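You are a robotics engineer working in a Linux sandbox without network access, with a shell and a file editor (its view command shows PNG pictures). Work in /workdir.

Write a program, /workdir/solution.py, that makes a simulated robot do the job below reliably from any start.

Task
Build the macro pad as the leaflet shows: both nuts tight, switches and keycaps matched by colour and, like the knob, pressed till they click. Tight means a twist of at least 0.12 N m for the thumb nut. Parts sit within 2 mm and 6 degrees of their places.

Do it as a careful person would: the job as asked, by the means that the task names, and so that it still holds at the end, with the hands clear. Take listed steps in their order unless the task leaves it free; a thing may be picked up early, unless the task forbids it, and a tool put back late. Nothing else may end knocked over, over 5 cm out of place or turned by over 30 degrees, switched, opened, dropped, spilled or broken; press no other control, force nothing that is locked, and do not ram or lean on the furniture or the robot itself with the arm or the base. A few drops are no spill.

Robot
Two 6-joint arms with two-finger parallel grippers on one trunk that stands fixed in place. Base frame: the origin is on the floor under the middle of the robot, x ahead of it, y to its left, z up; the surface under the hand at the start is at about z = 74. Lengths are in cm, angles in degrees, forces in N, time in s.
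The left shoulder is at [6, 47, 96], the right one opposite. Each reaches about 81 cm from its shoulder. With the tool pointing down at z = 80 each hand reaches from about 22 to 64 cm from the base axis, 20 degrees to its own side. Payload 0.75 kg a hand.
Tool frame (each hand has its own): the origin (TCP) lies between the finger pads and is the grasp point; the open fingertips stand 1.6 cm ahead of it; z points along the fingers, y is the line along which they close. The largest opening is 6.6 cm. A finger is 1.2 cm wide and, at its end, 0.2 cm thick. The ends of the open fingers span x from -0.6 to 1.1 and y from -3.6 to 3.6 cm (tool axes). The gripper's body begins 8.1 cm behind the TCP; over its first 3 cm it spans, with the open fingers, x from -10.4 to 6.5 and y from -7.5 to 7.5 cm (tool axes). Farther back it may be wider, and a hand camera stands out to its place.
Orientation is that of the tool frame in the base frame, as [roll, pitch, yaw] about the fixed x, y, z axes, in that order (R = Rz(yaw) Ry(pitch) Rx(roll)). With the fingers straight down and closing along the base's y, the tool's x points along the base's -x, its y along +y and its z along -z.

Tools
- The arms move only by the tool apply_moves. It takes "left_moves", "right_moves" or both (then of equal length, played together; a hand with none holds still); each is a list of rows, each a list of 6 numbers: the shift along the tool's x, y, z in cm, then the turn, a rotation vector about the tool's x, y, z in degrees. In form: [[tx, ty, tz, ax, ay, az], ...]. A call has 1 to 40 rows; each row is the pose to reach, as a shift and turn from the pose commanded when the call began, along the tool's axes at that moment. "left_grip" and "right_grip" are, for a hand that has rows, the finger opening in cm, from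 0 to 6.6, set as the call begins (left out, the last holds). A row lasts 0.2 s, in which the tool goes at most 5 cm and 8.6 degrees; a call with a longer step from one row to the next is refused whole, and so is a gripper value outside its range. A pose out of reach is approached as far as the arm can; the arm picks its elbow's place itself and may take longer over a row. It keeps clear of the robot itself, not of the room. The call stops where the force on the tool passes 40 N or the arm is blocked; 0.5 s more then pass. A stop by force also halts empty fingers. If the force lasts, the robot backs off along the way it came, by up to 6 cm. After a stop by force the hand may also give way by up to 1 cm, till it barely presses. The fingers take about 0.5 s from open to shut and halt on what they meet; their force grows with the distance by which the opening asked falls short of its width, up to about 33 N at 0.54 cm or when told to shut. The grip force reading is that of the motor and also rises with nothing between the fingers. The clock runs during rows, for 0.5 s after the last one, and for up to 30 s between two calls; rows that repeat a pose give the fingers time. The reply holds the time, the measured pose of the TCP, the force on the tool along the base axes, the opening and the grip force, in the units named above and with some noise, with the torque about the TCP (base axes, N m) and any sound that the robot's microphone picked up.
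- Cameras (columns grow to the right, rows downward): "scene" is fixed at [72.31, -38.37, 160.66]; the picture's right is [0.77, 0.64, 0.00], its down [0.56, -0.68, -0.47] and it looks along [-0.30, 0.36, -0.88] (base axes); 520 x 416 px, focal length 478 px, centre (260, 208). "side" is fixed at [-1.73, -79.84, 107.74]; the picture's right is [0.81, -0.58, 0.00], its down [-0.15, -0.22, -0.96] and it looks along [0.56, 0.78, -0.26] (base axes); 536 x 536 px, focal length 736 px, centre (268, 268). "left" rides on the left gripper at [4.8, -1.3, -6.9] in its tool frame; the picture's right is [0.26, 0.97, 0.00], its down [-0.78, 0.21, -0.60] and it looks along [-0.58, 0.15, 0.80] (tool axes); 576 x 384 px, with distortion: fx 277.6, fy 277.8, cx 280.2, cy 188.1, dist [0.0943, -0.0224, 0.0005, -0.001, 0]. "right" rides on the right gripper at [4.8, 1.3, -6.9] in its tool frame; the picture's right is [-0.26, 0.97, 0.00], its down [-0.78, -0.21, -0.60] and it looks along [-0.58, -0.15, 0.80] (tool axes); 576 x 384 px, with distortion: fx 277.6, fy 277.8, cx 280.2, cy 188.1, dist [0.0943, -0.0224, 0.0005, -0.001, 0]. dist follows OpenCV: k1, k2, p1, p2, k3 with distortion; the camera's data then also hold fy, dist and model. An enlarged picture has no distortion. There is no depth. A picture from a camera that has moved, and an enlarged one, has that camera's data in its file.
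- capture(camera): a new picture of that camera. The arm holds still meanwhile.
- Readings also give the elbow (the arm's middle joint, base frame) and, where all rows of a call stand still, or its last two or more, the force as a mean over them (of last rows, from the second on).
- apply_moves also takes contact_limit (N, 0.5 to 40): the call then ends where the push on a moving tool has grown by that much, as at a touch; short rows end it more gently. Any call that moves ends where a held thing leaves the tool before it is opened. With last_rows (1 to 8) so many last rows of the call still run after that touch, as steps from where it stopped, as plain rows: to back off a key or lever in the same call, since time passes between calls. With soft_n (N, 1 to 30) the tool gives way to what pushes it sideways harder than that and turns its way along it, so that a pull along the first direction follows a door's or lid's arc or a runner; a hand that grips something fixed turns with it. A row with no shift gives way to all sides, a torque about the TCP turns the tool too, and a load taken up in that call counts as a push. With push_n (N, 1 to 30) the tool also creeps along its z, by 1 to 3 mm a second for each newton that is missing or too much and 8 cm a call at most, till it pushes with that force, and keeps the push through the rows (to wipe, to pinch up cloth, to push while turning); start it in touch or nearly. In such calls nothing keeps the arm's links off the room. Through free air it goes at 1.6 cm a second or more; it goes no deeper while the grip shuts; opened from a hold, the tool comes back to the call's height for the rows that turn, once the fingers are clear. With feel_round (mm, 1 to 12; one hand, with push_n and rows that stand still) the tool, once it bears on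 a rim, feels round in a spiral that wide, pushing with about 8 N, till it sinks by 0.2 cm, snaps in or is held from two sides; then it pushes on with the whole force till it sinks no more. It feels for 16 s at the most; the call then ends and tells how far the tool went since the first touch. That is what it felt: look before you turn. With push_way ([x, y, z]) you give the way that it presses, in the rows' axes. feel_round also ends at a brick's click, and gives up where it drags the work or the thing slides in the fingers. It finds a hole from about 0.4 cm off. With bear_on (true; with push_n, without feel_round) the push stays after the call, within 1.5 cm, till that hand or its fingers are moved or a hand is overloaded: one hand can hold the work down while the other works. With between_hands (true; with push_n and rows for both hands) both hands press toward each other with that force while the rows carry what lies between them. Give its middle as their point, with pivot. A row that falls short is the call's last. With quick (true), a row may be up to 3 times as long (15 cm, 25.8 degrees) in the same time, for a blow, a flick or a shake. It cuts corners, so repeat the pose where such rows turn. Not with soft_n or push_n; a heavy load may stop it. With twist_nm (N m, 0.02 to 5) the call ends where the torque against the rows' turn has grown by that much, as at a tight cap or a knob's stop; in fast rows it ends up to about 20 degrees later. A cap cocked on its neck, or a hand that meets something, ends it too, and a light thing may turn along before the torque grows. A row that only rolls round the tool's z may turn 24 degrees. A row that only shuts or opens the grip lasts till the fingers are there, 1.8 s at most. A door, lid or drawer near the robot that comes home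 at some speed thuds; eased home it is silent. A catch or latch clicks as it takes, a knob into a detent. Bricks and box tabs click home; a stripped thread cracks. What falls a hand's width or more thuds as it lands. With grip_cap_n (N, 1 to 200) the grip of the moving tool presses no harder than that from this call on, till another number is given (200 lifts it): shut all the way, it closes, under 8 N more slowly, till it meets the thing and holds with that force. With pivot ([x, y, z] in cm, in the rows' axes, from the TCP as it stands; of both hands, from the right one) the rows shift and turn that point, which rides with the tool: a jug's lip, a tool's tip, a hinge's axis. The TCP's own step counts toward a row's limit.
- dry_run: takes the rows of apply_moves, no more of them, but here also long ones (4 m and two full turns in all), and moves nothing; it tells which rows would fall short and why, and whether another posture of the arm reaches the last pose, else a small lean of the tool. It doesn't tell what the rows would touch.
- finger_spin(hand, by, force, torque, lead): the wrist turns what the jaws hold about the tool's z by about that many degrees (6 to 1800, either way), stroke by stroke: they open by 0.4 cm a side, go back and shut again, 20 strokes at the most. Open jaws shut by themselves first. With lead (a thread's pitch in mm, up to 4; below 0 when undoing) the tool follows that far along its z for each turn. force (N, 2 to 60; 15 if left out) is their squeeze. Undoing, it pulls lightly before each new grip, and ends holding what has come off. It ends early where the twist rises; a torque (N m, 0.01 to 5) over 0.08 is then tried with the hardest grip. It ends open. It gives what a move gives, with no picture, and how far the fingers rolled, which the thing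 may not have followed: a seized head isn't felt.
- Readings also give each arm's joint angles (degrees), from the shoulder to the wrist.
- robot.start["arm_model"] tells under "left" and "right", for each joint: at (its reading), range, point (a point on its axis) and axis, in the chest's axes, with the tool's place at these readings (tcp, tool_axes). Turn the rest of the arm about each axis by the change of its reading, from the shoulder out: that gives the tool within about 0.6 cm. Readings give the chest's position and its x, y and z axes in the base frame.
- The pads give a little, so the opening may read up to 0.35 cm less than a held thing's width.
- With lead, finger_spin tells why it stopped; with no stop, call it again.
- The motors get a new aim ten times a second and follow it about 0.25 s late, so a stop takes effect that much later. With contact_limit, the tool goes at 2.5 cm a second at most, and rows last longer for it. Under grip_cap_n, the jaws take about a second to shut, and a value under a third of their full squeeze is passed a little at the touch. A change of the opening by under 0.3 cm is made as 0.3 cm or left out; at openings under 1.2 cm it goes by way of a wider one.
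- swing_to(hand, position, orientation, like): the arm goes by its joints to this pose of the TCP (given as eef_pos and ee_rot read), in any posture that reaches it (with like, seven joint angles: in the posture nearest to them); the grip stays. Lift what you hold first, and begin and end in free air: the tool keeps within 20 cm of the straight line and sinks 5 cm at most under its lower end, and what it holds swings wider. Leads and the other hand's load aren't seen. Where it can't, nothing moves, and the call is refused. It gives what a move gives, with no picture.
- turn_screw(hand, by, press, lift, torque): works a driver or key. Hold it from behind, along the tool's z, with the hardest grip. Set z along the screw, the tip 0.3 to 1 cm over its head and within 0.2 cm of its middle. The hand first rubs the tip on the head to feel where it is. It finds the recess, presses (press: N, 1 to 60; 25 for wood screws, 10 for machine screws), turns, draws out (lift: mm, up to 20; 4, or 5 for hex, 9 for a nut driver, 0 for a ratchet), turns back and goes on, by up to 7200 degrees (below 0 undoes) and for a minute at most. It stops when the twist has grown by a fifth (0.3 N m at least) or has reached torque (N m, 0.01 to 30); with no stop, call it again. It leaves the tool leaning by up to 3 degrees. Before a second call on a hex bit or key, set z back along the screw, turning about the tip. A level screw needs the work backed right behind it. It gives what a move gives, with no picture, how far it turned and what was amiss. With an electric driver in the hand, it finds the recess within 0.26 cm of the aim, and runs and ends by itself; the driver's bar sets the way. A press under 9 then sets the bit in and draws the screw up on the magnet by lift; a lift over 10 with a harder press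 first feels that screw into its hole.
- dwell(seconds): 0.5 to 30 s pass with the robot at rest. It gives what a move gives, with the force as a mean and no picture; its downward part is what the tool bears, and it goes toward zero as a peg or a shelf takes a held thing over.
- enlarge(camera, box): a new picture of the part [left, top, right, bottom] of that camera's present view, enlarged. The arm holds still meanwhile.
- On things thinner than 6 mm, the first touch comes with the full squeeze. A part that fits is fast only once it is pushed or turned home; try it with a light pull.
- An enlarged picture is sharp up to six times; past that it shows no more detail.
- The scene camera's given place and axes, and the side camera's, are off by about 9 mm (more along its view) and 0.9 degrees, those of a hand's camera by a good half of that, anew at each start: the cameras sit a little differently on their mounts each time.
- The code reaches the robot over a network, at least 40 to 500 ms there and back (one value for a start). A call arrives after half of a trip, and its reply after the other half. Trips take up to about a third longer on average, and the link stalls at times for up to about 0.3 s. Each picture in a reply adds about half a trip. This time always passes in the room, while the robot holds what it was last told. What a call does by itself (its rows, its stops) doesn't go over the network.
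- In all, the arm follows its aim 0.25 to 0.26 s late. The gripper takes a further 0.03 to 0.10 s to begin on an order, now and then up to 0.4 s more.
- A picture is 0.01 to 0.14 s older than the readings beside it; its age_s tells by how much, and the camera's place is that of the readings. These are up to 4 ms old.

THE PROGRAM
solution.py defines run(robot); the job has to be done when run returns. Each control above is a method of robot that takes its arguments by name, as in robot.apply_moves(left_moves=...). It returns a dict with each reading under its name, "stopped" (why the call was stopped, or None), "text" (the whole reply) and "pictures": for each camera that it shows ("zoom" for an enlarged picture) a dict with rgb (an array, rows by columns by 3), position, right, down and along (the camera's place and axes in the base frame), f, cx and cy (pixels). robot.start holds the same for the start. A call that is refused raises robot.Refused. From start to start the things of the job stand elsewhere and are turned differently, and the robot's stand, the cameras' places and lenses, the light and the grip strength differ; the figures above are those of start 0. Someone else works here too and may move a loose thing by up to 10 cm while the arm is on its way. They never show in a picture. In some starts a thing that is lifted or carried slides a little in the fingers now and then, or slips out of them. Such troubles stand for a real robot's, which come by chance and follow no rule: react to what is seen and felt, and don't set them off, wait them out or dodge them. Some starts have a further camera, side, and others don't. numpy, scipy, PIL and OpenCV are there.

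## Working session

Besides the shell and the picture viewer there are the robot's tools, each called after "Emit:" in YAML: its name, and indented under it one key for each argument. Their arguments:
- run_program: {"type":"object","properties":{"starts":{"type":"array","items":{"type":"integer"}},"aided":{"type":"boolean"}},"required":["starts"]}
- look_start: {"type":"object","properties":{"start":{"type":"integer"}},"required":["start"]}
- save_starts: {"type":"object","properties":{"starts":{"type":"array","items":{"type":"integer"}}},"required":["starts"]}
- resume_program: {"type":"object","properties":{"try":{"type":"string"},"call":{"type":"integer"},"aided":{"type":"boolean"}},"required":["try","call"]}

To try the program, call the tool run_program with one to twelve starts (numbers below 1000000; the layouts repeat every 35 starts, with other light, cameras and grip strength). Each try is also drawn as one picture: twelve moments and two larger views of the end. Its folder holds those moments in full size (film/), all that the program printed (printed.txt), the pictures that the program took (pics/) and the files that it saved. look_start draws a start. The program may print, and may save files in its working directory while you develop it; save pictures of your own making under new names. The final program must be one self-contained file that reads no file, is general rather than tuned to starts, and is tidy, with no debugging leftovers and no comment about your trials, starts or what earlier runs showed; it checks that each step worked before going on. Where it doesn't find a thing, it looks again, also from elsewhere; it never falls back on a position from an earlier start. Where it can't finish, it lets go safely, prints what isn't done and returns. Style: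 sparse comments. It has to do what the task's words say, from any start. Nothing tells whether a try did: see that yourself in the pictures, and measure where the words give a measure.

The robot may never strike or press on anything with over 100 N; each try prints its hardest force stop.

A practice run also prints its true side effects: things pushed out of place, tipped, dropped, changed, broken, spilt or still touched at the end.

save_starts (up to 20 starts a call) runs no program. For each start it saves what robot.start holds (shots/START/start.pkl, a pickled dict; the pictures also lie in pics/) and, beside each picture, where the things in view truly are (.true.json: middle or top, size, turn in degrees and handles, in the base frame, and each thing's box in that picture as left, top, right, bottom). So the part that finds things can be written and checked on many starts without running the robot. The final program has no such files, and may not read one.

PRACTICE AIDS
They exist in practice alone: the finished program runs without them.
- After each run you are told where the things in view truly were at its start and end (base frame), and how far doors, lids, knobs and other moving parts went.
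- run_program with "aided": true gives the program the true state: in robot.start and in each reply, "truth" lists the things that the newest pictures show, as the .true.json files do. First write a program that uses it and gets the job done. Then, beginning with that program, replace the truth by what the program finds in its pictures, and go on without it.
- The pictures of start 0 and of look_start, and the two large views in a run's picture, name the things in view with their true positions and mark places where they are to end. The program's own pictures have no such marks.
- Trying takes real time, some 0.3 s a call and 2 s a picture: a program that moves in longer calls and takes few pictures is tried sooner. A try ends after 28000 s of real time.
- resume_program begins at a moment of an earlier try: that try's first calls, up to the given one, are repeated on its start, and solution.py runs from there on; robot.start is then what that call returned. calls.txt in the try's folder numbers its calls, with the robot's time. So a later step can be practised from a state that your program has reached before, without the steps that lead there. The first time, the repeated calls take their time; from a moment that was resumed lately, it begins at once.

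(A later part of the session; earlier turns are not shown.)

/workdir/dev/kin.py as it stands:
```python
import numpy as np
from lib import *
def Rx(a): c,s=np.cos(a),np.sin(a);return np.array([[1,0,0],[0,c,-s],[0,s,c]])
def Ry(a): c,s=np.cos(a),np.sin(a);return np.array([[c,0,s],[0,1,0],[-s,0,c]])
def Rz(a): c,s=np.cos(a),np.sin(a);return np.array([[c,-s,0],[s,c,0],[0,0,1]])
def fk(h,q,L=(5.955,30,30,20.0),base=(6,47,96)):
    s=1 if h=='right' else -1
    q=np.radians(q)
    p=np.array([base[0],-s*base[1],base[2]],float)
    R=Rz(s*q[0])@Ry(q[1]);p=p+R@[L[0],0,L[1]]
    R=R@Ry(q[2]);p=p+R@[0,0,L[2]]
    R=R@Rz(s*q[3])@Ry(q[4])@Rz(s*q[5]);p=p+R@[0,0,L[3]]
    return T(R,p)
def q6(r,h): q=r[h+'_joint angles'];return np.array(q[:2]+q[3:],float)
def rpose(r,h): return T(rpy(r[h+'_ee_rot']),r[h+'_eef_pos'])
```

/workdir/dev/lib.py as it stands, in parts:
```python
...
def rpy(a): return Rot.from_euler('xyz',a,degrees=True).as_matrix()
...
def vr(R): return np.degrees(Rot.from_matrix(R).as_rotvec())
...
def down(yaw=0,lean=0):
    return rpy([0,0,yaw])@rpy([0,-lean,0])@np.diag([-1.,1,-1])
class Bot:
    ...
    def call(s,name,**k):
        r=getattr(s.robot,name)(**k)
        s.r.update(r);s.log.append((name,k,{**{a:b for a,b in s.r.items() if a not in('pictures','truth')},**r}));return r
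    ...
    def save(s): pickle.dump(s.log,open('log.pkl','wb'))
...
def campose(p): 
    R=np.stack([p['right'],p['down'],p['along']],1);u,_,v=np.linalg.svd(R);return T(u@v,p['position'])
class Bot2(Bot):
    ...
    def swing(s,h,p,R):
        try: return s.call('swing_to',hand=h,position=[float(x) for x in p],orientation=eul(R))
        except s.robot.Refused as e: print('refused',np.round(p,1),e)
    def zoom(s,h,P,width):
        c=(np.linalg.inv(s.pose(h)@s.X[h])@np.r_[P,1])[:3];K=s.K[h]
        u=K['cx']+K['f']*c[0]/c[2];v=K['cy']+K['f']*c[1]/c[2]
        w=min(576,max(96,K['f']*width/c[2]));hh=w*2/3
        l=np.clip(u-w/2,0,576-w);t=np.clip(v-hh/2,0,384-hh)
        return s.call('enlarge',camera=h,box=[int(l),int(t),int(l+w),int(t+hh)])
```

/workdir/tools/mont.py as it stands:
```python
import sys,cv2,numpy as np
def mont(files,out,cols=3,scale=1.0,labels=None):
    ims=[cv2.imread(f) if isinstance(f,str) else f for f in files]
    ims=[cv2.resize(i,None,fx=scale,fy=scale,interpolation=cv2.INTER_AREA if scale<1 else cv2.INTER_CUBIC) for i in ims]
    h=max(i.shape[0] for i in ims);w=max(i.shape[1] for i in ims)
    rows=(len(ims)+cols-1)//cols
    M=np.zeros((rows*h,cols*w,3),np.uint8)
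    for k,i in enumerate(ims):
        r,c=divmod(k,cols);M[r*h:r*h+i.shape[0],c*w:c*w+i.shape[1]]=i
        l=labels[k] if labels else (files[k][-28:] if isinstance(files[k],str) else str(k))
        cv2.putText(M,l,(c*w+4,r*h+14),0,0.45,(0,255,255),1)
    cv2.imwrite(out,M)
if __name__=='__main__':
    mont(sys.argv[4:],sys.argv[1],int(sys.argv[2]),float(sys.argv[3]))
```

```bash
cd /workdir; cat > tools/t1.py <<'E'
import sys; sys.path.insert(0,'/workdir/dev')
from kin import *
np.set_printoptions(precision=2,suppress=True,linewidth=200)
log=pickle.load(open('/workdir/runs/006_start2/log.pkl','rb'))
r2=None
for i,(n,k,r) in enumerate(log):
    if n=='enlarge':
        h=k['camera'];z=r['pictures']['zoom'];X=np.linalg.inv(rpose(r,h))@campose(z)
        print(h[0],X[:3,3],vr(X[:3,:3]),z['f'],z['cx'],z['cy'],k['box'],z['age_s'])
print(log[3][2]['pictures']['zoom'].keys())
E
python3 tools/t1.py | sed 's/  */ /g' | sed -n '1,8p;16,24p;31,33p'
```

```text
l [ 4.69 -1.39 -6.94] [-31.19 -24.1 72.55] 587.8 313.8 383.3 [128, 2, 406, 187] 0.019
l [ 4.68 -1.32 -6.96] [-31.2 -24.06 72.47] 608.6 290.0 363.1 [145, 18, 413, 197] 0.021
l [ 4.68 -1.19 -6.98] [-31.18 -24.04 72.52] 718.8 268.1 474.2 [175, 0, 401, 151] 0.037
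l [ 4.74 -1.35 -6.96] [-31.1 -24.09 72.45] 600.7 320.6 351.3 [128, 21, 400, 203] 0.03
l [ 4.86 -1.4 -6.98] [-31.15 -23.9 72.47] 620.3 320.8 385.7 [133, 11, 396, 186] 0.025
l [ 4.7 -1.38 -6.99] [-31.1 -24.06 72.46] 602.0 319.7 353.8 [129, 20, 400, 202] 0.041
l [ 4.71 -1.31 -6.94] [-31.2 -24.11 72.71] 581.2 302.6 331.9 [132, 25, 413, 213] 0.046
l [ 4.69 -1.21 -6.95] [-31.19 -24.02 72.6 ] 703.0 286.8 431.8 [165, 13, 396, 168] 0.045
l [ 4.9 -1.19 -6.98] [-31.08 -23.89 72.56] 646.2 279.1 426.2 [158, 0, 410, 168] 0.022
l [ 4.71 -1.37 -6.88] [-31.17 -23.98 72.44] 672.3 315.7 393.3 [147, 22, 389, 183] 0.016
l [ 4.74 -1.34 -6.96] [-31.2 -24. 72.49] 1191.2 324.3 396.1 [204, 95, 339, 185] 0.032
l [ 4.67 -1.27 -6.89] [-31.18 -24.04 72.52] 1199.8 250.2 365.7 [222, 103, 356, 192] 0.018
r [ 4.78 1.31 -6.79] [-25.7 -33.43 100.93] 1162.4 202.1 442.4 [232, 81, 370, 174] 0.035
r [ 4.79 1.25 -6.84] [-25.72 -33.46 100.81] 1141.3 286.6 464.1 [210, 74, 351, 168] 0.014
r [ 4.76 1.25 -6.81] [-25.66 -33.44 100.72] 1133.0 308.5 370.0 [204, 97, 346, 191] 0.023
r [ 4.84 1.29 -6.85] [-25.58 -33.5 100.85] 1191.2 307.7 389.8 [208, 97, 343, 186] 0.025
r [ 4.8 1.29 -6.82] [-25.61 -33.37 100.91] 1170.5 240.9 392.6 [223, 94, 360, 186] 0.044
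r [ 4.81 1.28 -6.81] [-25.67 -33.39 100.87] 288.2 280.2 188.5 [0, 0, 576, 384] 0.02
dict_keys(['position', 'right', 'down', 'along', 'f', 'cx', 'cy', 'age_s', 'rgb'])
```

```bash
cd /workdir; cat > tools/rect.py <<'E'
import sys,json; sys.path.insert(0,'/workdir/dev');sys.path.insert(0,'/workdir/tools')
from kin import *
from mont import mont
np.set_printoptions(precision=2,suppress=True,linewidth=200)
def load(n,run='006_start2'):
    im=cv2.imread(f'/workdir/runs/{run}/pics/{n:03d}_zoom.png');j=json.load(open(f'/workdir/runs/{run}/pics/{n:03d}_zoom.json'))
    return im,np.array([[j['f'],0,j['cx']],[0,j['f'],j['cy']],[0,0,1]])
def rect(im,H,w,h,s=70):
    A=np.array([[1/s,0,-w/2],[0,-1/s,h/2],[0,0,1]])
    o=cv2.warpPerspective(im,H@A,(int(w*s),int(h*s)),flags=cv2.WARP_INVERSE_MAP|cv2.INTER_CUBIC)
    for x in range(-int(w/2),int(w/2)+1):
        for y in range(-int(h/2),int(h/2)+1):
            cv2.drawMarker(o,(int((x+w/2)*s),int((h/2-y)*s)),(0,0,255) if x==0 or y==0 else (0,255,255),cv2.MARKER_CROSS,6,1)
    return o
outs=[]
im,K=load(5)
H=cv2.findHomography(np.array([[-7.4,-2.9],[-7.4,2.9],[7.4,2.9],[7.4,-2.9]]),np.array([[500,31],[529,210],[148,334],[72,200.]]))[0]
outs.append(rect(im,H,17,7));print(np.linalg.norm(np.linalg.inv(K)@H,axis=0))
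im,K=load(31)
H=cv2.findHomography(np.array([[5.3,2.7],[5.3,-2.7],[-5.3,-2.7],[-5.3,2.7]]),np.array([[443,33],[511,211],[194,359],[97,224.]]))[0]
outs.append(rect(im,H,17,7));print(np.linalg.norm(np.linalg.inv(K)@H,axis=0))
im,K=load(17)
ok,r,t,_=cv2.solvePnPGeneric(np.array([[-7.8,-3.3,0],[-7.8,3.3,0],[7.8,3.3,0],[5.4,-2.8,0]]),np.array([[474,32],[515,211],[161,340.],[137,199]]),K,None,flags=cv2.SOLVEPNP_IPPE)
H=K@np.c_[cv2.Rodrigues(r[0])[0][:,:2],t[0]];print(_)
outs.append(rect(im,H,17,7.4))
mont(outs,'/workdir/view/m1.png',1)
E
python3 tools/rect.py
```

```text
[0.05 0.05 1.03]
[0.05 0.05 1.03]
[[ 1.73]
 [14.81]]
```

View /workdir/view/m1.png

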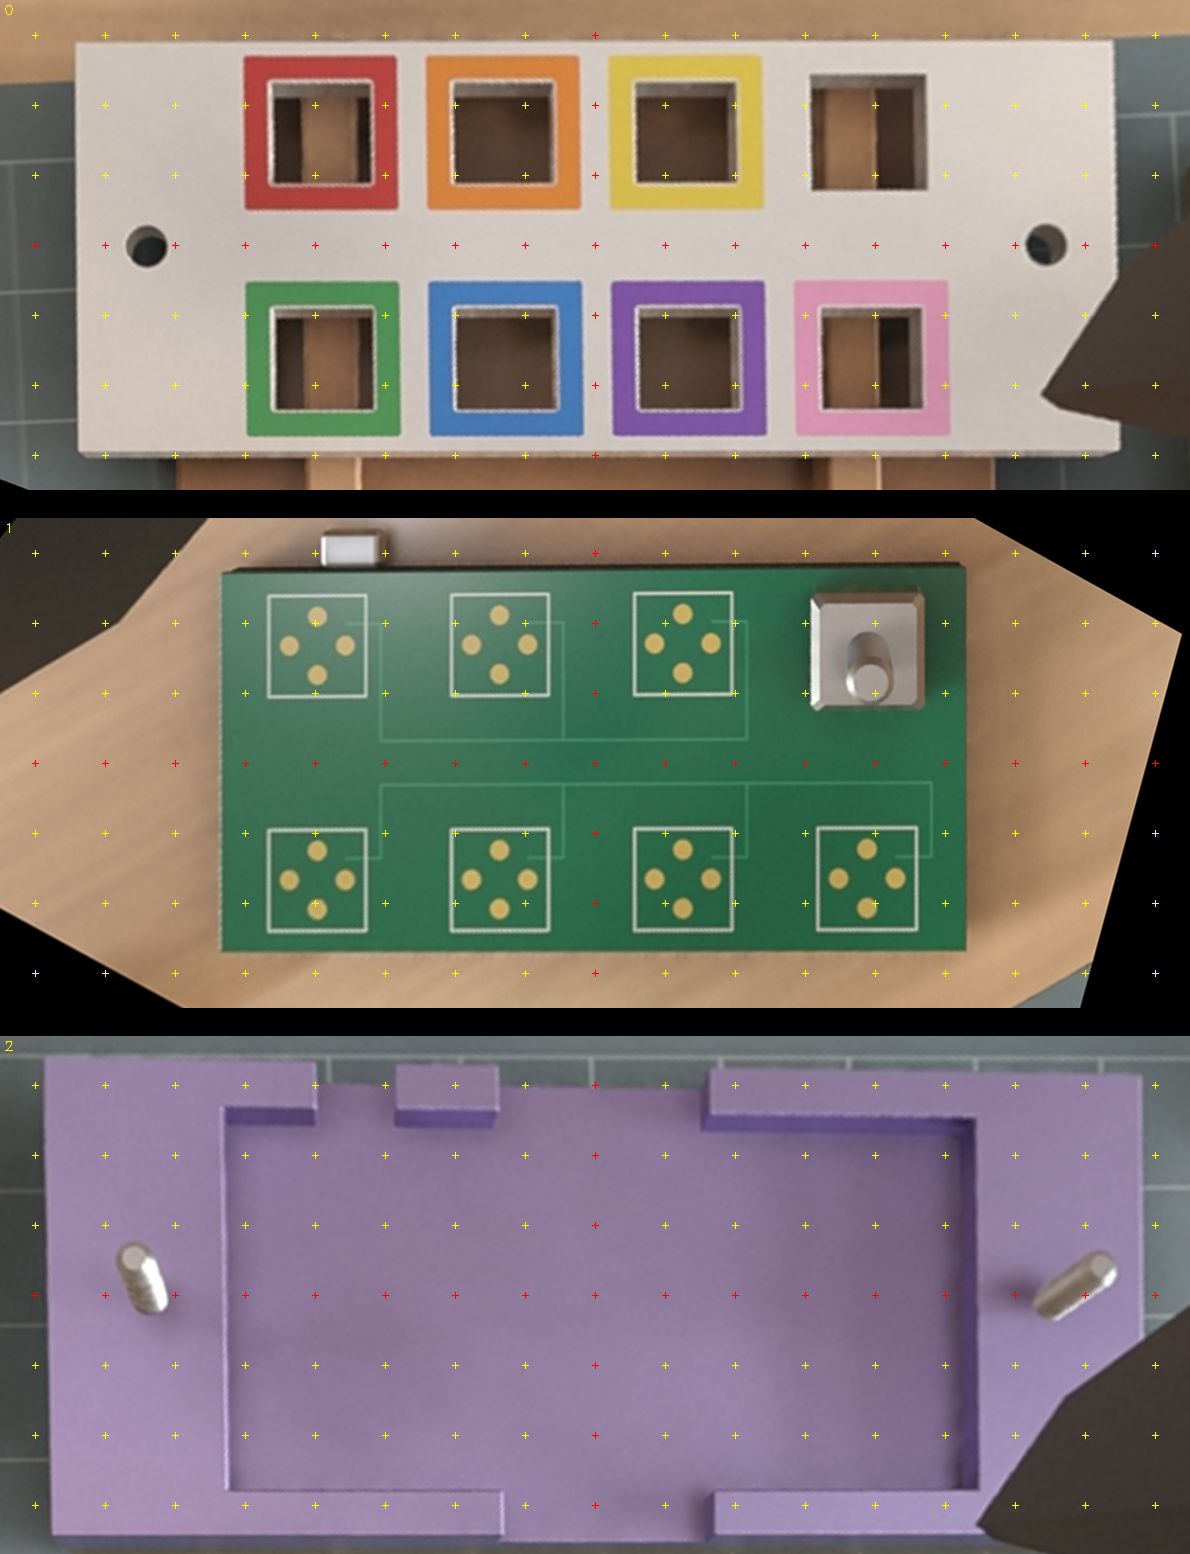

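```bash
cd /workdir; mkdir -p src; cat > src/a_math.py <<'E'
import cv2
import numpy as np
from scipy.optimize import least_squares
from scipy.spatial import ConvexHull
from scipy.spatial.transform import Rotation

TABLE = 74.0
UP = np.array([0.0, 0.0, 1.0])


# ---------------------------------------------------------------- geometry

def turn(vector):
    return cv2.Rodrigues(np.radians(np.asarray(vector, float)))[0]


def turn_of(R):
    return np.degrees(Rotation.from_matrix(R[:3, :3]).as_rotvec())


def frame(p=(0, 0, 0), R=None):
    M = np.eye(4)
    M[:3, 3] = p
    if R is not None:
        M[:3, :3] = R[:3, :3]
    return M


def flat(x, y, z=TABLE, yaw=0.0):
    return frame((x, y, z), turn((0, 0, yaw)))


def inv(M):
    return frame(-M[:3, :3].T @ M[:3, 3], M[:3, :3].T)


def apply(M, points):
    return np.asarray(points, float) @ M[:3, :3].T + M[:3, 3]


def step(six):
    return frame(six[:3], turn(six[3:]))


def gap(A, B):
    """Shift and turn from A to B, in A's axes."""
    D = inv(A) @ B
    return np.r_[D[:3, 3], turn_of(D)]


def yaw_of(M):
    return np.degrees(np.arctan2(M[1, 0] - M[0, 1], M[0, 0] + M[1, 1]))


def tilt_of(M):
    return np.degrees(np.arccos(np.clip(M[2, 2], -1, 1)))


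def wrap(angle, period=360.0):
    return (angle + period / 2) % period - period / 2


def norm(v):
    return float(np.linalg.norm(v))


def unit(v):
    v = np.asarray(v, float)
    return v / (np.linalg.norm(v, axis=-1, keepdims=True) + 1e-12)


E
cat > src/c_fit.py <<'E'
# ---------------------------------------------------------------- fitting shapes to pictures

class Picture:
    def __init__(self, data):
        self.rgb = np.ascontiguousarray(data['rgb'])
        self.f, self.c = data['f'], np.array([data['cx'], data['cy']]) - 0.5
        self.size = np.array(self.rgb.shape[1::-1])
        smooth = cv2.GaussianBlur(self.rgb.astype(np.float32) / 255, (0, 0), 0.7)
        self.lab = cv2.cvtColor(smooth, cv2.COLOR_RGB2Lab)
        self.blockers = []

    def project(self, points):
        return self.f * points[..., :2] / np.maximum(points[..., 2:], 0.1) + self.c

    def ray(self, pixel):
        pixel = np.asarray(pixel, float)
        return np.concatenate([(pixel - self.c) / self.f, np.ones(pixel.shape[:-1] + (1,))], -1)

    def inside(self, pixels, margin=0):
        return np.all((pixels >= margin) & (pixels <= self.size - 1 - margin), -1)

    def read(self, pixels, image=None):
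        maps = np.asarray(pixels, np.float32).reshape(len(pixels), -1, 2)
        values = cv2.remap(self.lab if image is None else image, maps, None, cv2.INTER_LINEAR,
                           borderMode=cv2.BORDER_REPLICATE)
        return values.reshape(np.shape(pixels)[:-1] + values.shape[2:])


def hidden(points, blockers, slack=0.03):
    """Which points (camera frame) lie behind one of the (shape, pose) pairs."""
    out = np.zeros(len(points), bool)
    for shape, pose in blockers:
        back = inv(pose)
        eye, rays = back[:3, 3], points @ back[:3, :3].T
        for planes in shape.solids:
            room = -(planes[:, :3] @ eye + planes[:, 3] + slack)
            rate = rays @ planes[:, :3].T
            hit = room / np.where(np.abs(rate) < 1e-9, 1e-9, rate)
            enter = np.where(rate < 0, hit, 0).max(1)
            leave = np.where(rate >= 0, hit, 1).min(1)
            out |= enter < np.minimum(leave, 1)
    return out


def outline(pic, shape, pose, spacing=5.0, blockers=()):
    """Sample points on the edges that the picture should show, with their edge's number."""
    a, b, n1, n2, sharp = shape.table()
    eye = inv(pose)[:3, 3]
    sight = unit(eye - (a + b) / 2)
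    f1, f2 = (n1 * sight).sum(1), (n2 * sight).sum(1)
    shown = np.flatnonzero((np.maximum(f1, f2) > np.where(sharp, 0.08, 0)) & (sharp | (f1 * f2 <= 0)))
    length = np.linalg.norm(pic.project(apply(pose, a[shown])) - pic.project(apply(pose, b[shown])), axis=1)
    total = np.cumsum(np.minimum(length, 3000))
    marks = np.arange(spacing / 2, total[-1] if len(total) else 0, spacing)
    slot = np.searchsorted(total, marks)
    edge = shown[slot]
    share = (total[slot] - marks) / np.minimum(length, 3000)[slot]
    points = a[edge] + (b - a)[edge] * share[:, None]
    seen = apply(pose, points)
    keep = pic.inside(pic.project(seen), 3) & (seen[:, 2] > 1)
    keep[keep] = ~hidden(seen[keep], [(shape, pose), *pic.blockers, *blockers])
    return points[keep], unit(b - a)[edge[keep]], edge[keep]


def across(pic, pose, points, tangents):
    pixels = pic.project(apply(pose, points))
    along = unit(pic.project(apply(pose, points + 0.01 * tangents)) - pixels)
    return pixels, along, np.c_[-along[:, 1], along[:, 0]]


def find_edges(pic, pixels, along, normal, reach, count=3):
    """The strongest colour steps across each sample: their offsets and strengths."""
    stride = max(1.0, reach / 14)
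    offsets = np.arange(-np.ceil(reach / stride) - 2, np.ceil(reach / stride) + 3) * stride
    grid = (pixels[:, None, None] + offsets[None, :, None, None] * normal[:, None, None]
            + np.array([-2.0, 0, 2.0])[None, None, :, None] * along[:, None, None])
    profile = pic.read(grid).mean(2) * (0.8, 1, 1)
    slope = np.linalg.norm(profile[:, 2:] - profile[:, :-2], axis=2)
    left, mid, right = slope[:, :-2], slope[:, 1:-1], slope[:, 2:]
    peak = np.where((mid >= left) & (mid > right), mid, 0)
    fine = offsets[2:-2] + stride * np.clip(0.5 * (left - right) / np.minimum(left + right - 2 * mid, -1e-6), -0.5, 0.5)
    best = np.argsort(-peak, 1)[:, :count]
    return np.take_along_axis(fine, best, 1), np.take_along_axis(peak, best, 1)


class Fit:
    def __init__(self, pose, info=None, score=0.0, count=0):
        self.pose, self.info, self.score, self.count = pose, info, score, count


def fit(pic, shape, pose, spread, reach=0.3, blockers=(), prior=None, spacing=5.0):
    """Refine a pose (camera frame). Spread: how far it may lie from the prior, in its own axes."""
    prior = pose if prior is None else prior
    stiff = np.diag(1 / np.asarray(spread, float) ** 2)
    scale = pic.f / norm(pose[:3, 3])
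    last = max(2.5, 0.035 * scale)
    span = max(reach * scale, last)
    for span in np.geomspace(span, last, 2 + int(np.log(span / last) / 0.45)):
        points, tangents, _ = outline(pic, shape, pose, spacing, blockers)
        if len(points) < 12:
            return Fit(pose)
        pixels, along, normal = across(pic, pose, points, tangents)
        offset, strength = find_edges(pic, pixels, along, normal, span)
        trust = strength ** 2 / (strength ** 2 + 9.0) * (strength / (strength.max(1, keepdims=True) + 1e-6)) ** 0.5
        target = (pixels * normal).sum(1)[:, None] + offset
        for width in np.array([0.6, 0.45, 0.35, 0.3]) * span:
            seen = apply(pose, points)
            miss = target - (pic.project(seen) * normal).sum(1)[:, None]
            weight = trust * np.exp(-0.5 * (miss / width) ** 2)
            weight = weight / (weight.sum(1, keepdims=True) + 0.15)
            pull = pic.f / seen[:, 2:] * np.c_[normal, -(normal * seen[:, :2]).sum(1) / seen[:, 2]] @ pose[:3, :3]
            J = np.c_[pull, np.radians(np.cross(points, pull))]
            noise = (2.0 * width) ** 2 * max(1.0, len(points) / 150)
            info = (J * weight.sum(1)[:, None]).T @ J / noise
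            push = J.T @ (weight * miss).sum(1) / noise + stiff @ gap(pose, prior)
            pose = pose @ step(np.linalg.solve(info + stiff, push))
    match = (trust * np.exp(-0.5 * (miss / (0.5 * last)) ** 2)).max(1)
    return Fit(pose, info, float(match.mean()), len(points))


E
cat > dev/shapecls.py <<'E'
class Shape:
    """Edges with the normals of their two faces, and convex solids that hide what is behind."""

    def __init__(self):
        self.edges, self.solids, self.arrays = [], [], None

    def table(self):
        if self.arrays is None:
            self.arrays = [np.array(column) for column in zip(*self.edges)]
        return self.arrays

    def line(self, a, b, n1=UP, n2=UP, sharp=True):
        self.edges.append((np.array(a, float), np.array(b, float), n1, n2, sharp))

    def paint(self, ring):
        for a, b in zip(ring, np.roll(ring, -1, 0)):
            self.line(a, b)
        return self

    def solid(self, *rings):
        planes = ConvexHull(np.vstack(rings)).equations
        self.solids.append(np.unique(planes.round(5), axis=0))
        return self

    def body(self, *rings, convex=True, foot=True):
        """A body through rings that run anticlockwise, from the bottom up."""
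        sides = [unit(np.cross(np.roll(lo + hi, -1, 0) - lo - hi, hi - lo)) for lo, hi in zip(rings, rings[1:])]
        faces = [np.tile(-UP, (len(rings[0]), 1)), *sides, np.tile(UP, (len(rings[0]), 1))]
        for k, ring in enumerate(rings):
            for i, (a, b) in enumerate(zip(ring, np.roll(ring, -1, 0))):
                if k or foot:
                    self.line(a, b, faces[k][i], faces[k + 1][i], faces[k][i] @ faces[k + 1][i] < 0.95)
                if k < len(sides):
                    self.line(a, rings[k + 1][i], sides[k][i - 1], sides[k][i], sides[k][i - 1] @ sides[k][i] < 0.8)
        return self.solid(*rings) if convex else self

    def add(self, other, pose):
        R = pose[:3, :3]
        self.edges += [(apply(pose, a), apply(pose, b), R @ n1, R @ n2, s) for a, b, n1, n2, s in other.edges]
        self.solids += [planes @ inv(pose) for planes in other.solids]
        return self


def polygon(corners, z):
    return np.array([(x, y, z) for x, y in corners], float)


def oblong(x0, x1, y0, y1, z):
    return polygon([(x0, y0), (x1, y0), (x1, y1), (x0, y1)], z)


def square(half, z, at=(0, 0), cut=0.0):
    h, c = half, half - cut
    corners = [(-c, -h), (c, -h), (h, -c), (h, c), (c, h), (-c, h), (-h, c), (-h, -c)]
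    return polygon(corners if cut else corners[::2], z) + (*at, 0)


def circle(radius, z, at=(0, 0), sides=24):
    angles = np.linspace(0, 2 * np.pi, sides, endpoint=False)
    return polygon(zip(at[0] + radius * np.cos(angles), at[1] + radius * np.sin(angles)), z)
E
cat > tools/geo.py <<'E'
import sys,json,pickle; sys.path.insert(0,'/workdir/tools')
from mont import mont
for f in ('src/a_math.py','dev/shapecls.py','src/c_fit.py'): exec(open('/workdir/'+f).read())
np.set_printoptions(precision=3,suppress=True,linewidth=200)
def load(n,run='006_start2'):
    j=json.load(open(f'/workdir/runs/{run}/pics/{n:03d}_zoom.json'));j['rgb']=cv2.imread(f'/workdir/runs/{run}/pics/{n:03d}_zoom.png')[...,::-1]
    p=Picture(j);R=np.stack([j['right'],j['down'],j['along']],1);u,_,v=np.linalg.svd(R);p.cam=frame(j['position'],u@v);return p
def draw(pic,items,s=1):
    im=cv2.resize(pic.rgb[...,::-1],None,fx=s,fy=s,interpolation=cv2.INTER_CUBIC)
    for shape,pose in items:
        P,_,_=outline(pic,shape,pose,4)
        for u in (pic.project(apply(pose,P))+0.5)*s-0.5: cv2.circle(im,tuple(int(x*16) for x in u),10,(0,0,255),-1,cv2.LINE_AA,4)
    return im
def search(pic,shape,pose,rng,stepc,yaws=(0,),spread=(1,1,1,3,3,8),reach=0.4):
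    best=None
    for dx in np.arange(-rng,rng+1e-6,stepc):
        for dy in np.arange(-rng,rng+1e-6,stepc):
          for yw in yaws:
            f=fit(pic,shape,pose@flat(dx,dy,0,yw),spread,reach,spacing=10)
            if best is None or f.score*f.count**.3>best.score*best.count**.3:best=f
    return fit(pic,shape,best.pose,spread,reach/3)
def adjust(make,par,free,pics,poses,rounds=(4,3,2.5,2,2)):
    par=dict(par)
    for reach in rounds:
        sh=make(**par);obs=[]
        a,b=sh.table()[:2]
        for pic,pose in zip(pics,poses):
            P,Tg,E=outline(pic,sh,pose,3)
            px,al,n=across(pic,pose,P,Tg);off,st=find_edges(pic,px,al,n,reach*getattr(pic,'k',1),1)
            ok=st[:,0]>3
            t=((P-a[E])*(b-a)[E]).sum(1)/((b-a)[E]**2).sum(1)
            obs.append((E[ok],t[ok],n[ok],((px*n).sum(1)+off[:,0])[ok]))
        def res(x):
            a,b=make(**{**par,**dict(zip(free,x))}).table()[:2];r=[]
            for i,(E,t,n,tg) in enumerate(obs):
                P=a[E]+(b-a)[E]*t[:,None];po=poses[i]@step(x[len(free)+6*i:][:6])
                r.append((pics[i].project(apply(po,P))*n).sum(1)-tg)
            r.append((x[:len(free)]-np.array([par[k] for k in free]))*10)
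            return np.concatenate(r)
        s=least_squares(res,np.r_[[par[k] for k in free],np.zeros(6*len(pics))],loss='cauchy',f_scale=0.5*getattr(pics[0],'k',1),max_nfev=12)
        par.update(zip(free,s.x));poses=[p@step(s.x[len(free)+6*i:][:6]) for i,p in enumerate(poses)]
    sd=np.sqrt(np.diag(np.linalg.pinv(s.jac.T@s.jac)))*0.5
    print('med res',np.median(np.abs(s.fun)),{k:(round(float(par[k]),3),round(float(sd[i]),3)) for i,k in enumerate(free)})
    return par,poses
E
cat > tools/geo1.py <<'E'
exec(open('/workdir/tools/geo.py').read())
def plate(L=7.4,W=2.9,t=0.5,px=2.6,py=1.6,fo=1.08,eh=0.82,hx=6.4,hr=0.29):
    s=Shape().body(oblong(-L,L,-W,W,0),oblong(-L,L,-W,W,t))
    for i in range(4):
        for j in (1,-1):
            s.paint(square(eh if (i,j)==(3,1) else fo,t,((i-1.5)*px,j*py)))
    for j in(1,-1):s.paint(circle(hr,t,(j*hx,0),12))
    return s
def board(L=5.3,W=2.6,t=0.4,px=2.6,py=1.6,dr=0.14,dd=0.4,e=0.7,eh=1.1,sr=0.3,sh=2.5,sr2=0.23,st=2.6,u0=-3.9,u1=-3.0,uy=3.2,uz=0.35):
    s=Shape().body(oblong(-L,L,-W,W,0),oblong(-L,L,-W,W,t))
    for i in range(4):
        for j in (1,-1):
            c=np.array(((i-1.5)*px,j*py))
            if (i,j)==(3,1):
                s.body(square(e,t,c),square(e,eh,c));s.body(circle(sr,eh,c,16),circle(sr,sh,c,16),circle(sr2,st,c,16))
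            else:
                for d in((1,0),(0,1),(-1,0),(0,-1)):s.paint(circle(dr,t,c+dd*np.array(d),8))
    s.body(oblong(u0,u1,W,uy,0.03),oblong(u0,u1,W,uy,uz))
    return s
def case(L=7.8,W=3.3,H=1.5,fl=1.0,pl=5.37,pw=2.67,n=1.5,u0=-4.0,u1=-2.85,sx=6.4,sr=0.25,sh=3.2,st=3.3,sr2=0.16,br=0.5):
    s=Shape()
    s.solid(oblong(-L,L,-W,W,0),oblong(-L,L,-W,W,fl))
    walls=[[(-L,-W),(-n,-W),(-n,-pw),(-pl,-pw),(-pl,pw),(u0,pw),(u0,W),(-L,W)],[(u1,pw),(-n,pw),(-n,W),(u1,W)],[(L,W),(n,W),(n,pw),(pl,pw),(pl,-pw),(n,-pw),(n,-W),(L,-W)]]
    for w in walls:s.body(polygon(w,fl),polygon(w,H),convex=False)
    for b in((-L,-pl,-W,W),(pl,L,-W,W),(-L,-n,-W,-pw),(n,L,-W,-pw),(n,L,pw,W),(u1,-n,pw,W),(-L,u0,pw,W)):s.solid(oblong(*b,0),oblong(*b,H))
    s.body(oblong(-L,L,-W,W,0),oblong(-L,L,-W,W,br))
    for x0,x1,y in((-n,n,W),(-n,n,-W),(u0,u1,W)):s.line((x0,y,fl),(x1,y,fl))
    for j in(1,-1):s.body(circle(sr,H,(j*sx,0),12),circle(sr,sh,(j*sx,0),12),circle(sr2,st,(j*sx,0),12))
    return s
import inspect
defs=lambda f:{k:v.default for k,v in inspect.signature(f).parameters.items()}
import glob
Z=[int(f.split('/')[-1][:3]) for f in sorted(glob.glob('/workdir/runs/006_start2/pics/*zoom.png'))]
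if __name__=='__main__':
  out=[];res={}
  for make,ids,P,fixed in((plate,Z[0:5],flat(54,28.3,75.3,-92),['L']),(case,Z[5:11],flat(51.9,11.2,74,-91),['L']),(board,Z[11:17],flat(30.7,8.7,74,61)@flat(0,-0.3,0),['L'])):
    pics=[load(i) for i in ids];sh=make();poses=[]
    for p in pics:
        f=search(p,sh,inv(p.cam)@P,1.2,0.6);poses.append(f.pose);print(make.__name__,round(f.score,2),f.count,gap(P,p.cam@f.pose))
    d=defs(make);par,poses=adjust(make,d,[k for k in d if k not in fixed],pics,poses)
    res[make.__name__]=(ids,poses,P,par)
    out+=[draw(p,[(make(**par),q)]) for p,q in zip(pics,poses)][1::2][:2]
  mont(out,'/workdir/view/m1.png',3);pickle.dump(res,open('/workdir/dev/geo1.pkl','wb'))
E
time python3 tools/geo1.py
```

```text
plate 0.87 749 [-0.459  0.73  -0.252  2.144  1.618 -2.257]
plate 0.9 744 [-0.112  0.798 -0.255  1.801  1.346 -2.242]
plate 0.96 585 [ 0.043  0.785 -0.272  1.211  1.42  -1.808]
plate 0.93 709 [ 0.184  0.704  0.179  1.773  1.366 -2.939]
plate 0.94 607 [-0.588  0.511 -0.119  1.694  1.735 -2.212]
med res 0.08705302632125722 {'W': (2.906, 0.001), 't': (0.484, 0.003), 'px': (2.6, 0.001), 'py': (1.599, 0.001), 'fo': (1.091, 0.0), 'eh': (0.819, 0.001), 'hx': (6.398, 0.002), 'hr': (0.287, 0.002)}
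case 0.64 787 [-0.249  0.949  0.083  1.755  1.169 -1.237]
case 0.64 748 [ 0.1    0.946  0.004  1.794  1.104 -1.385]
case 0.8 466 [ 0.286  0.921 -0.115  1.694  0.502 -0.744]
case 0.64 792 [ 0.496  0.727  0.642  1.726  0.898 -2.331]
case 0.71 743 [-0.141  0.893  0.427  1.903  1.134 -1.557]
case 0.68 775 [ 0.452  0.453  0.059  1.678  1.304 -1.918]
med res 0.20929839780374948 {'W': (3.298, 0.001), 'H': (1.563, 0.003), 'fl': (0.969, 0.003), 'pl': (5.345, 0.001), 'pw': (2.68, 0.002), 'n': (1.5, 0.002), 'u0': (-4.058, 0.005), 'u1': (-2.949, 0.004), 'sx': (6.406, 0.003), 'sr': (0.244, 0.002), 'sh': (3.21, 0.01), 'st': (3.116, 0.05), 'sr2': (0.16, 0.05), 'br': (0.569, 0.003)}
board 0.8 611 [ 0.245 -0.777 -0.096 -1.705 -1.06  -2.521]
board 0.84 594 [-0.13  -0.875 -0.168 -2.032 -0.95  -2.408]
board 0.83 480 [-0.386 -0.735 -0.18  -1.501 -0.665 -2.336]
board 0.86 479 [ 0.473 -0.505 -0.119 -1.934 -1.706 -2.361]
board 0.82 606 [-0.324 -0.009 -0.176 -0.57  -1.219 -2.44 ]
board 0.76 586 [-0.164 -0.446  0.301 -1.324 -1.724 -2.613]
med res 0.11670692055212939 {'W': (2.6, 0.001), 't': (0.463, 0.002), 'px': (2.605, 0.001), 'py': (1.602, 0.001), 'dr': (0.135, 0.0), 'dd': (0.4, 0.001), 'e': (0.664, 0.001), 'eh': (1.137, 0.004), 'sr': (0.303, 0.001), 'sh': (2.406, 0.008), 'sr2': (0.219, 0.002), 'st': (2.518, 0.005), 'u0': (-3.942, 0.003), 'u1': (-3.121, 0.005), 'uy': (3.058, 0.002), 'uz': (0.23, 0.004)}
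real	0m19.375s
user	0m28.562s
sys	0m0.245s
```

View /workdir/view/m1.png

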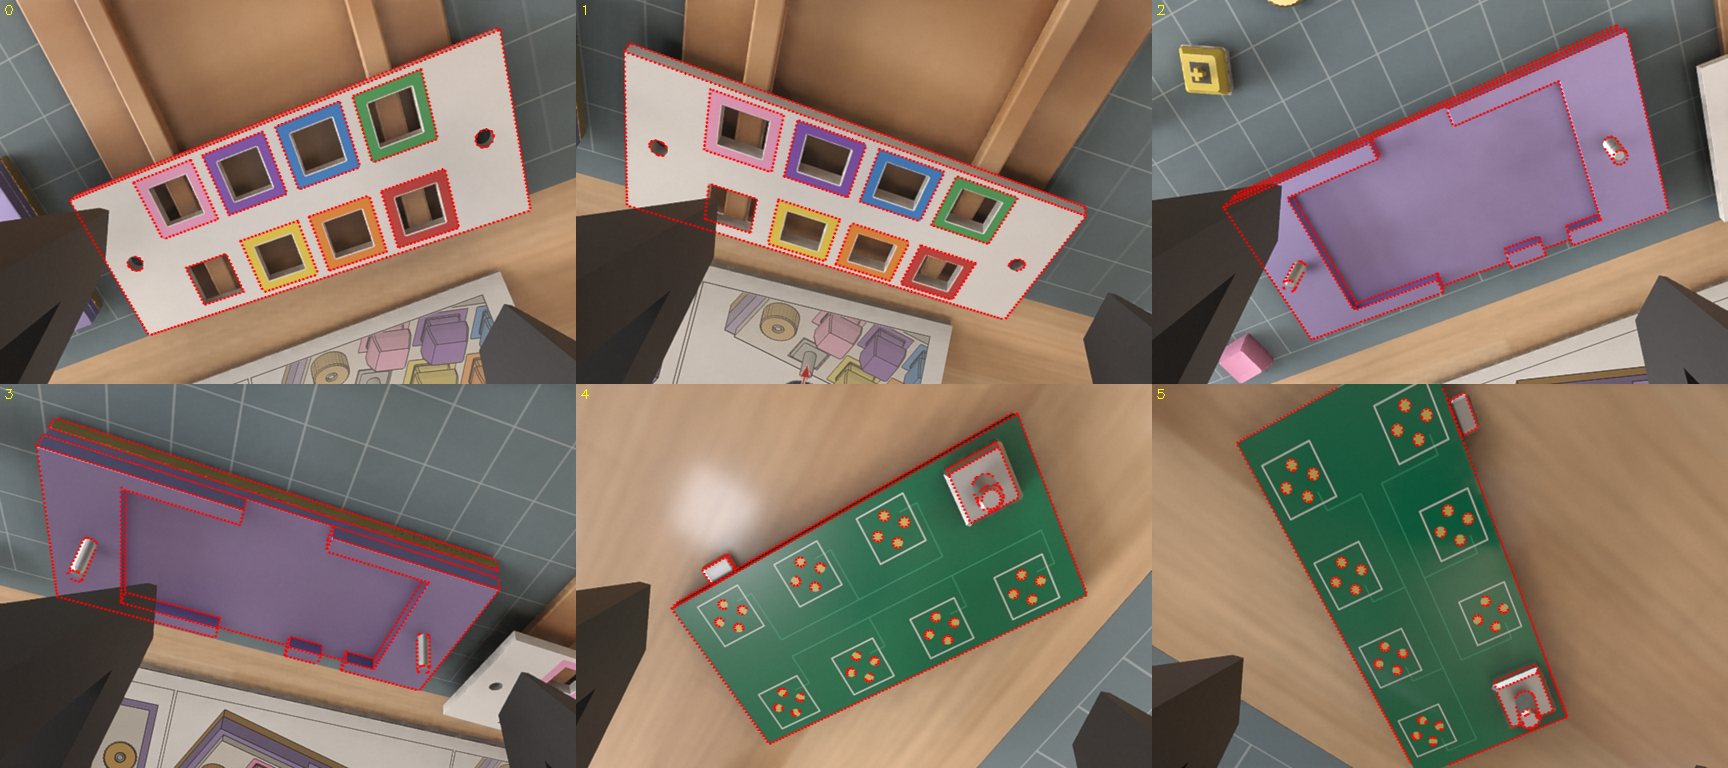

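```bash
cd /workdir
cat > solution.py <<'E'
import sys; sys.path.insert(0,'/workdir/dev')
from lib import *
def run(robot):
    b=Bot2(robot);rng=np.random.default_rng(1)
    tr={t['name']:t for t in robot.start['truth']}
    for h,o in(('left','right'),('right','left')):
        s=1 if h=='left' else -1
        b.swing(o,[25,-40*s,102],down(0))
        sh=np.array([6,47*s]);n=0
        while n<26:
            name=['circuit board','switch plate','macro pad case'][n%3] if h=='left' else ['circuit board','circuit board','macro pad case'][n%3]
            P=np.array(tr[name]['centre']);d=P[:2]-sh;az=np.degrees(np.arctan2(d[1],d[0]))
            lean=rng.choice([0,0,rng.uniform(0,35)]);yaw=rng.uniform(-80,80)
            R=rpy([0,0,az])@rpy([0,-lean,0])@rpy([0,0,yaw])@np.diag([-1.,1,-1])
            z=rng.uniform(7,24);loc=np.array([rng.uniform(-0.5,0.2)*z+1,rng.uniform(-2,2),z]);p=P-R@loc
            w=p-20*R[:,2]
            if np.linalg.norm(w-[6,47*s,96])>59 or p[0]>52 or p[2]<82 or p[2]>102:
                if rng.random()<0.02:n+=1
                continue
            n+=1
            if b.swing(h,p,R):
                b.call('dwell',seconds=0.5);b.zoom(h,P,22 if name!='circuit board' else 17);b.log[-1][1]['what']=name
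    b.save()
E
```

```text
(no output)
```

Emit:
run_program:
  starts: [5,15,32]
  aided: true

```text
start 5: the program ran to its end; ended at 160 s after 158 calls; force stops 0; side effects: none; picture: runs/007_start5/film.png
truly, at the start (base frame, cm): macro pad case middle [44.4, 3.0, 75.6], turned -99.0 degrees; circuit board middle [34.0, 9.4, 75.3], turned -108.0 degrees; switch plate middle [47.7, 29.0, 75.5], turned -77.0 degrees; thumb nut middle [44.3, 14.6, 74.5], turned 47.0 degrees; thumb nut middle [38.6, -8.3, 74.5], turned -85.0 degrees; pad switch middle [26.6, -2.2, 74.8], turned 75.0 degrees; pad switch middle [31.6, -9.3, 74.8], turned -97.0 degrees; pad switch middle [29.0, -14.6, 74.8], turned -56.0 degrees; pad switch middle [41.2, -16.8, 74.8], turned 26.0 degrees; pad switch middle [30.8, -3.6, 74.8], turned 57.0 degrees; pad switch middle [54.7, -8.7, 74.8], turned -115.0 degrees; pad switch middle [35.6, -17.0, 74.8], turned -95.0 degrees; pad keycap middle [36.7, -4.1, 74.6], turned -4.0 degrees; pad keycap middle [47.0, -8.7, 74.6], turned -103.0 degrees; pad keycap middle [41.5, -23.3, 74.6], turned -75.0 degrees; pad keycap middle [48.9, -22.3, 74.6], turned 11.0 degrees
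truly, at the end (base frame, cm): macro pad case middle [44.4, 3.0, 75.6], turned -99.0 degrees; circuit board middle [34.0, 9.4, 75.3], turned -108.0 degrees; switch plate middle [47.7, 29.0, 75.5], turned -77.0 degrees; thumb nut middle [44.3, 14.6, 74.5], turned 47.0 degrees; thumb nut middle [38.6, -8.3, 74.5], turned -85.0 degrees; pad switch middle [26.6, -2.2, 74.8], turned 75.0 degrees; pad switch middle [31.6, -9.3, 74.8], turned -97.0 degrees; pad switch middle [29.0, -14.6, 74.8], turned -56.0 degrees; pad switch middle [41.2, -16.8, 74.8], turned 26.0 degrees; pad switch middle [30.8, -3.6, 74.8], turned 57.0 degrees; pad switch middle [54.7, -8.7, 74.8], turned -115.0 degrees; pad switch middle [35.6, -17.0, 74.8], turned -95.0 degrees; pad keycap middle [36.7, -4.1, 74.6], turned -4.0 degrees; pad keycap middle [47.0, -8.7, 74.6], turned -103.0 degrees; pad keycap middle [41.5, -23.3, 74.6], turned -75.0 degrees; pad keycap middle [48.9, -22.3, 74.6], turned 11.0 degrees

start 15: the program ran to its end; ended at 165 s after 152 calls; force stops 0; side effects: none; picture: runs/007_start15/film.png
truly, at the start (base frame, cm): macro pad case middle [50.0, 5.6, 75.6], turned -82.0 degrees; circuit board middle [39.5, 2.9, 75.3], turned 72.0 degrees; switch plate middle [49.7, 31.1, 75.5], turned -105.0 degrees; thumb nut middle [41.2, 21.6, 74.5], turned 165.0 degrees; thumb nut middle [33.3, 5.8, 74.5], turned -77.0 degrees; pad switch middle [29.9, 1.4, 74.8], turned 120.0 degrees; pad switch middle [33.7, -5.7, 74.8], turned -96.0 degrees; pad switch middle [38.4, -5.5, 74.8], turned -82.0 degrees; pad switch middle [33.0, -23.7, 74.8], turned 47.0 degrees; pad switch middle [44.1, -10.6, 74.8], turned -164.0 degrees; pad switch middle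 [59.2, -4.0, 74.8], turned -50.0 degrees; pad switch middle [43.2, -15.8, 74.8], turned -92.0 degrees; pad keycap middle [49.4, -9.0, 74.6], turned -111.0 degrees; pad keycap middle [45.3, -6.8, 74.6], turned -142.0 degrees; pad keycap middle [55.2, -6.0, 74.6], turned -69.0 degrees; pad keycap middle [46.1, -24.3, 74.6], turned -80.0 degrees
truly, at the end (base frame, cm): macro pad case middle [50.0, 5.6, 75.6], turned -82.0 degrees; circuit board middle [39.5, 2.9, 75.3], turned 72.0 degrees; switch plate middle [49.7, 31.1, 75.5], turned -105.0 degrees; thumb nut middle [41.2, 21.6, 74.5], turned 165.0 degrees; thumb nut middle [33.3, 5.8, 74.5], turned -77.0 degrees; pad switch middle [29.9, 1.4, 74.8], turned 120.0 degrees; pad switch middle [33.7, -5.7, 74.8], turned -96.0 degrees; pad switch middle [38.4, -5.5, 74.8], turned -82.0 degrees; pad switch middle [33.0, -23.7, 74.8], turned 47.0 degrees; pad switch middle [44.1, -10.6, 74.8], turned -164.0 degrees; pad switch middle [59.2, -4.0, 74.8], turned -50.0 degrees; pad switch middle [43.2, -15.8, 74.8], turned -92.0 degrees; pad keycap middle [49.4, -9.0, 74.6], turned -111.0 degrees; pad keycap middle [45.3, -6.8, 74.6], turned -142.0 degrees; pad keycap middle [55.2, -6.0, 74.6], turned -69.0 degrees; pad keycap middle [46.1, -24.3, 74.6], turned -80.0 degrees

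start 32: the program ran to its end; ended at 165 s after 155 calls; force stops 0; side effects: none; picture: runs/007_start32/film.png
truly, at the start (base frame, cm): macro pad case middle [44.9, 5.5, 75.6], turned 98.0 degrees; circuit board middle [33.8, 4.1, 75.3], turned -90.0 degrees; switch plate middle [51.2, 23.6, 75.5], turned -98.0 degrees; thumb nut middle [33.5, 13.2, 74.5], turned 139.0 degrees; thumb nut middle [43.1, -6.0, 74.5], turned 134.0 degrees; pad switch middle [46.4, -15.9, 74.8], turned -68.0 degrees; pad switch middle [28.3, -1.1, 74.8], turned -4.0 degrees; pad switch middle [38.3, -22.8, 74.8], turned -74.0 degrees; pad switch middle [44.6, -32.9, 74.8], turned 90.0 degrees; pad switch middle [33.9, -6.0, 74.8], turned -87.0 degrees; pad switch middle [50.1, -6.9, 74.8], turned 126.0 degrees; pad switch middle [40.6, -15.3, 74.8], turned -68.0 degrees; pad keycap middle [54.9, -0.6, 74.6], turned -94.0 degrees; pad keycap middle [50.3, -15.9, 74.6], turned -150.0 degrees; pad keycap middle [46.9, -19.8, 74.6], turned -114.0 degrees; pad keycap middle [38.4, -18.9, 74.6], turned 176.0 degrees
truly, at the end (base frame, cm): macro pad case middle [44.9, 5.5, 75.6], turned 98.0 degrees; circuit board middle [33.8, 4.1, 75.3], turned -90.0 degrees; switch plate middle [51.2, 23.6, 75.5], turned -98.0 degrees; thumb nut middle [33.5, 13.2, 74.5], turned 139.0 degrees; thumb nut middle [43.1, -6.0, 74.5], turned 134.0 degrees; pad switch middle [46.4, -15.9, 74.8], turned -68.0 degrees; pad switch middle [28.3, -1.1, 74.8], turned -4.0 degrees; pad switch middle [38.3, -22.8, 74.8], turned -74.0 degrees; pad switch middle [44.6, -32.9, 74.8], turned 90.0 degrees; pad switch middle [33.9, -6.0, 74.8], turned -87.0 degrees; pad switch middle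 [50.1, -6.9, 74.8], turned 126.0 degrees; pad switch middle [40.6, -15.3, 74.8], turned -68.0 degrees; pad keycap middle [54.9, -0.6, 74.6], turned -94.0 degrees; pad keycap middle [50.3, -15.9, 74.6], turned -150.0 degrees; pad keycap middle [46.9, -19.8, 74.6], turned -114.0 degrees; pad keycap middle [38.4, -18.9, 74.6], turned 176.0 degrees
```

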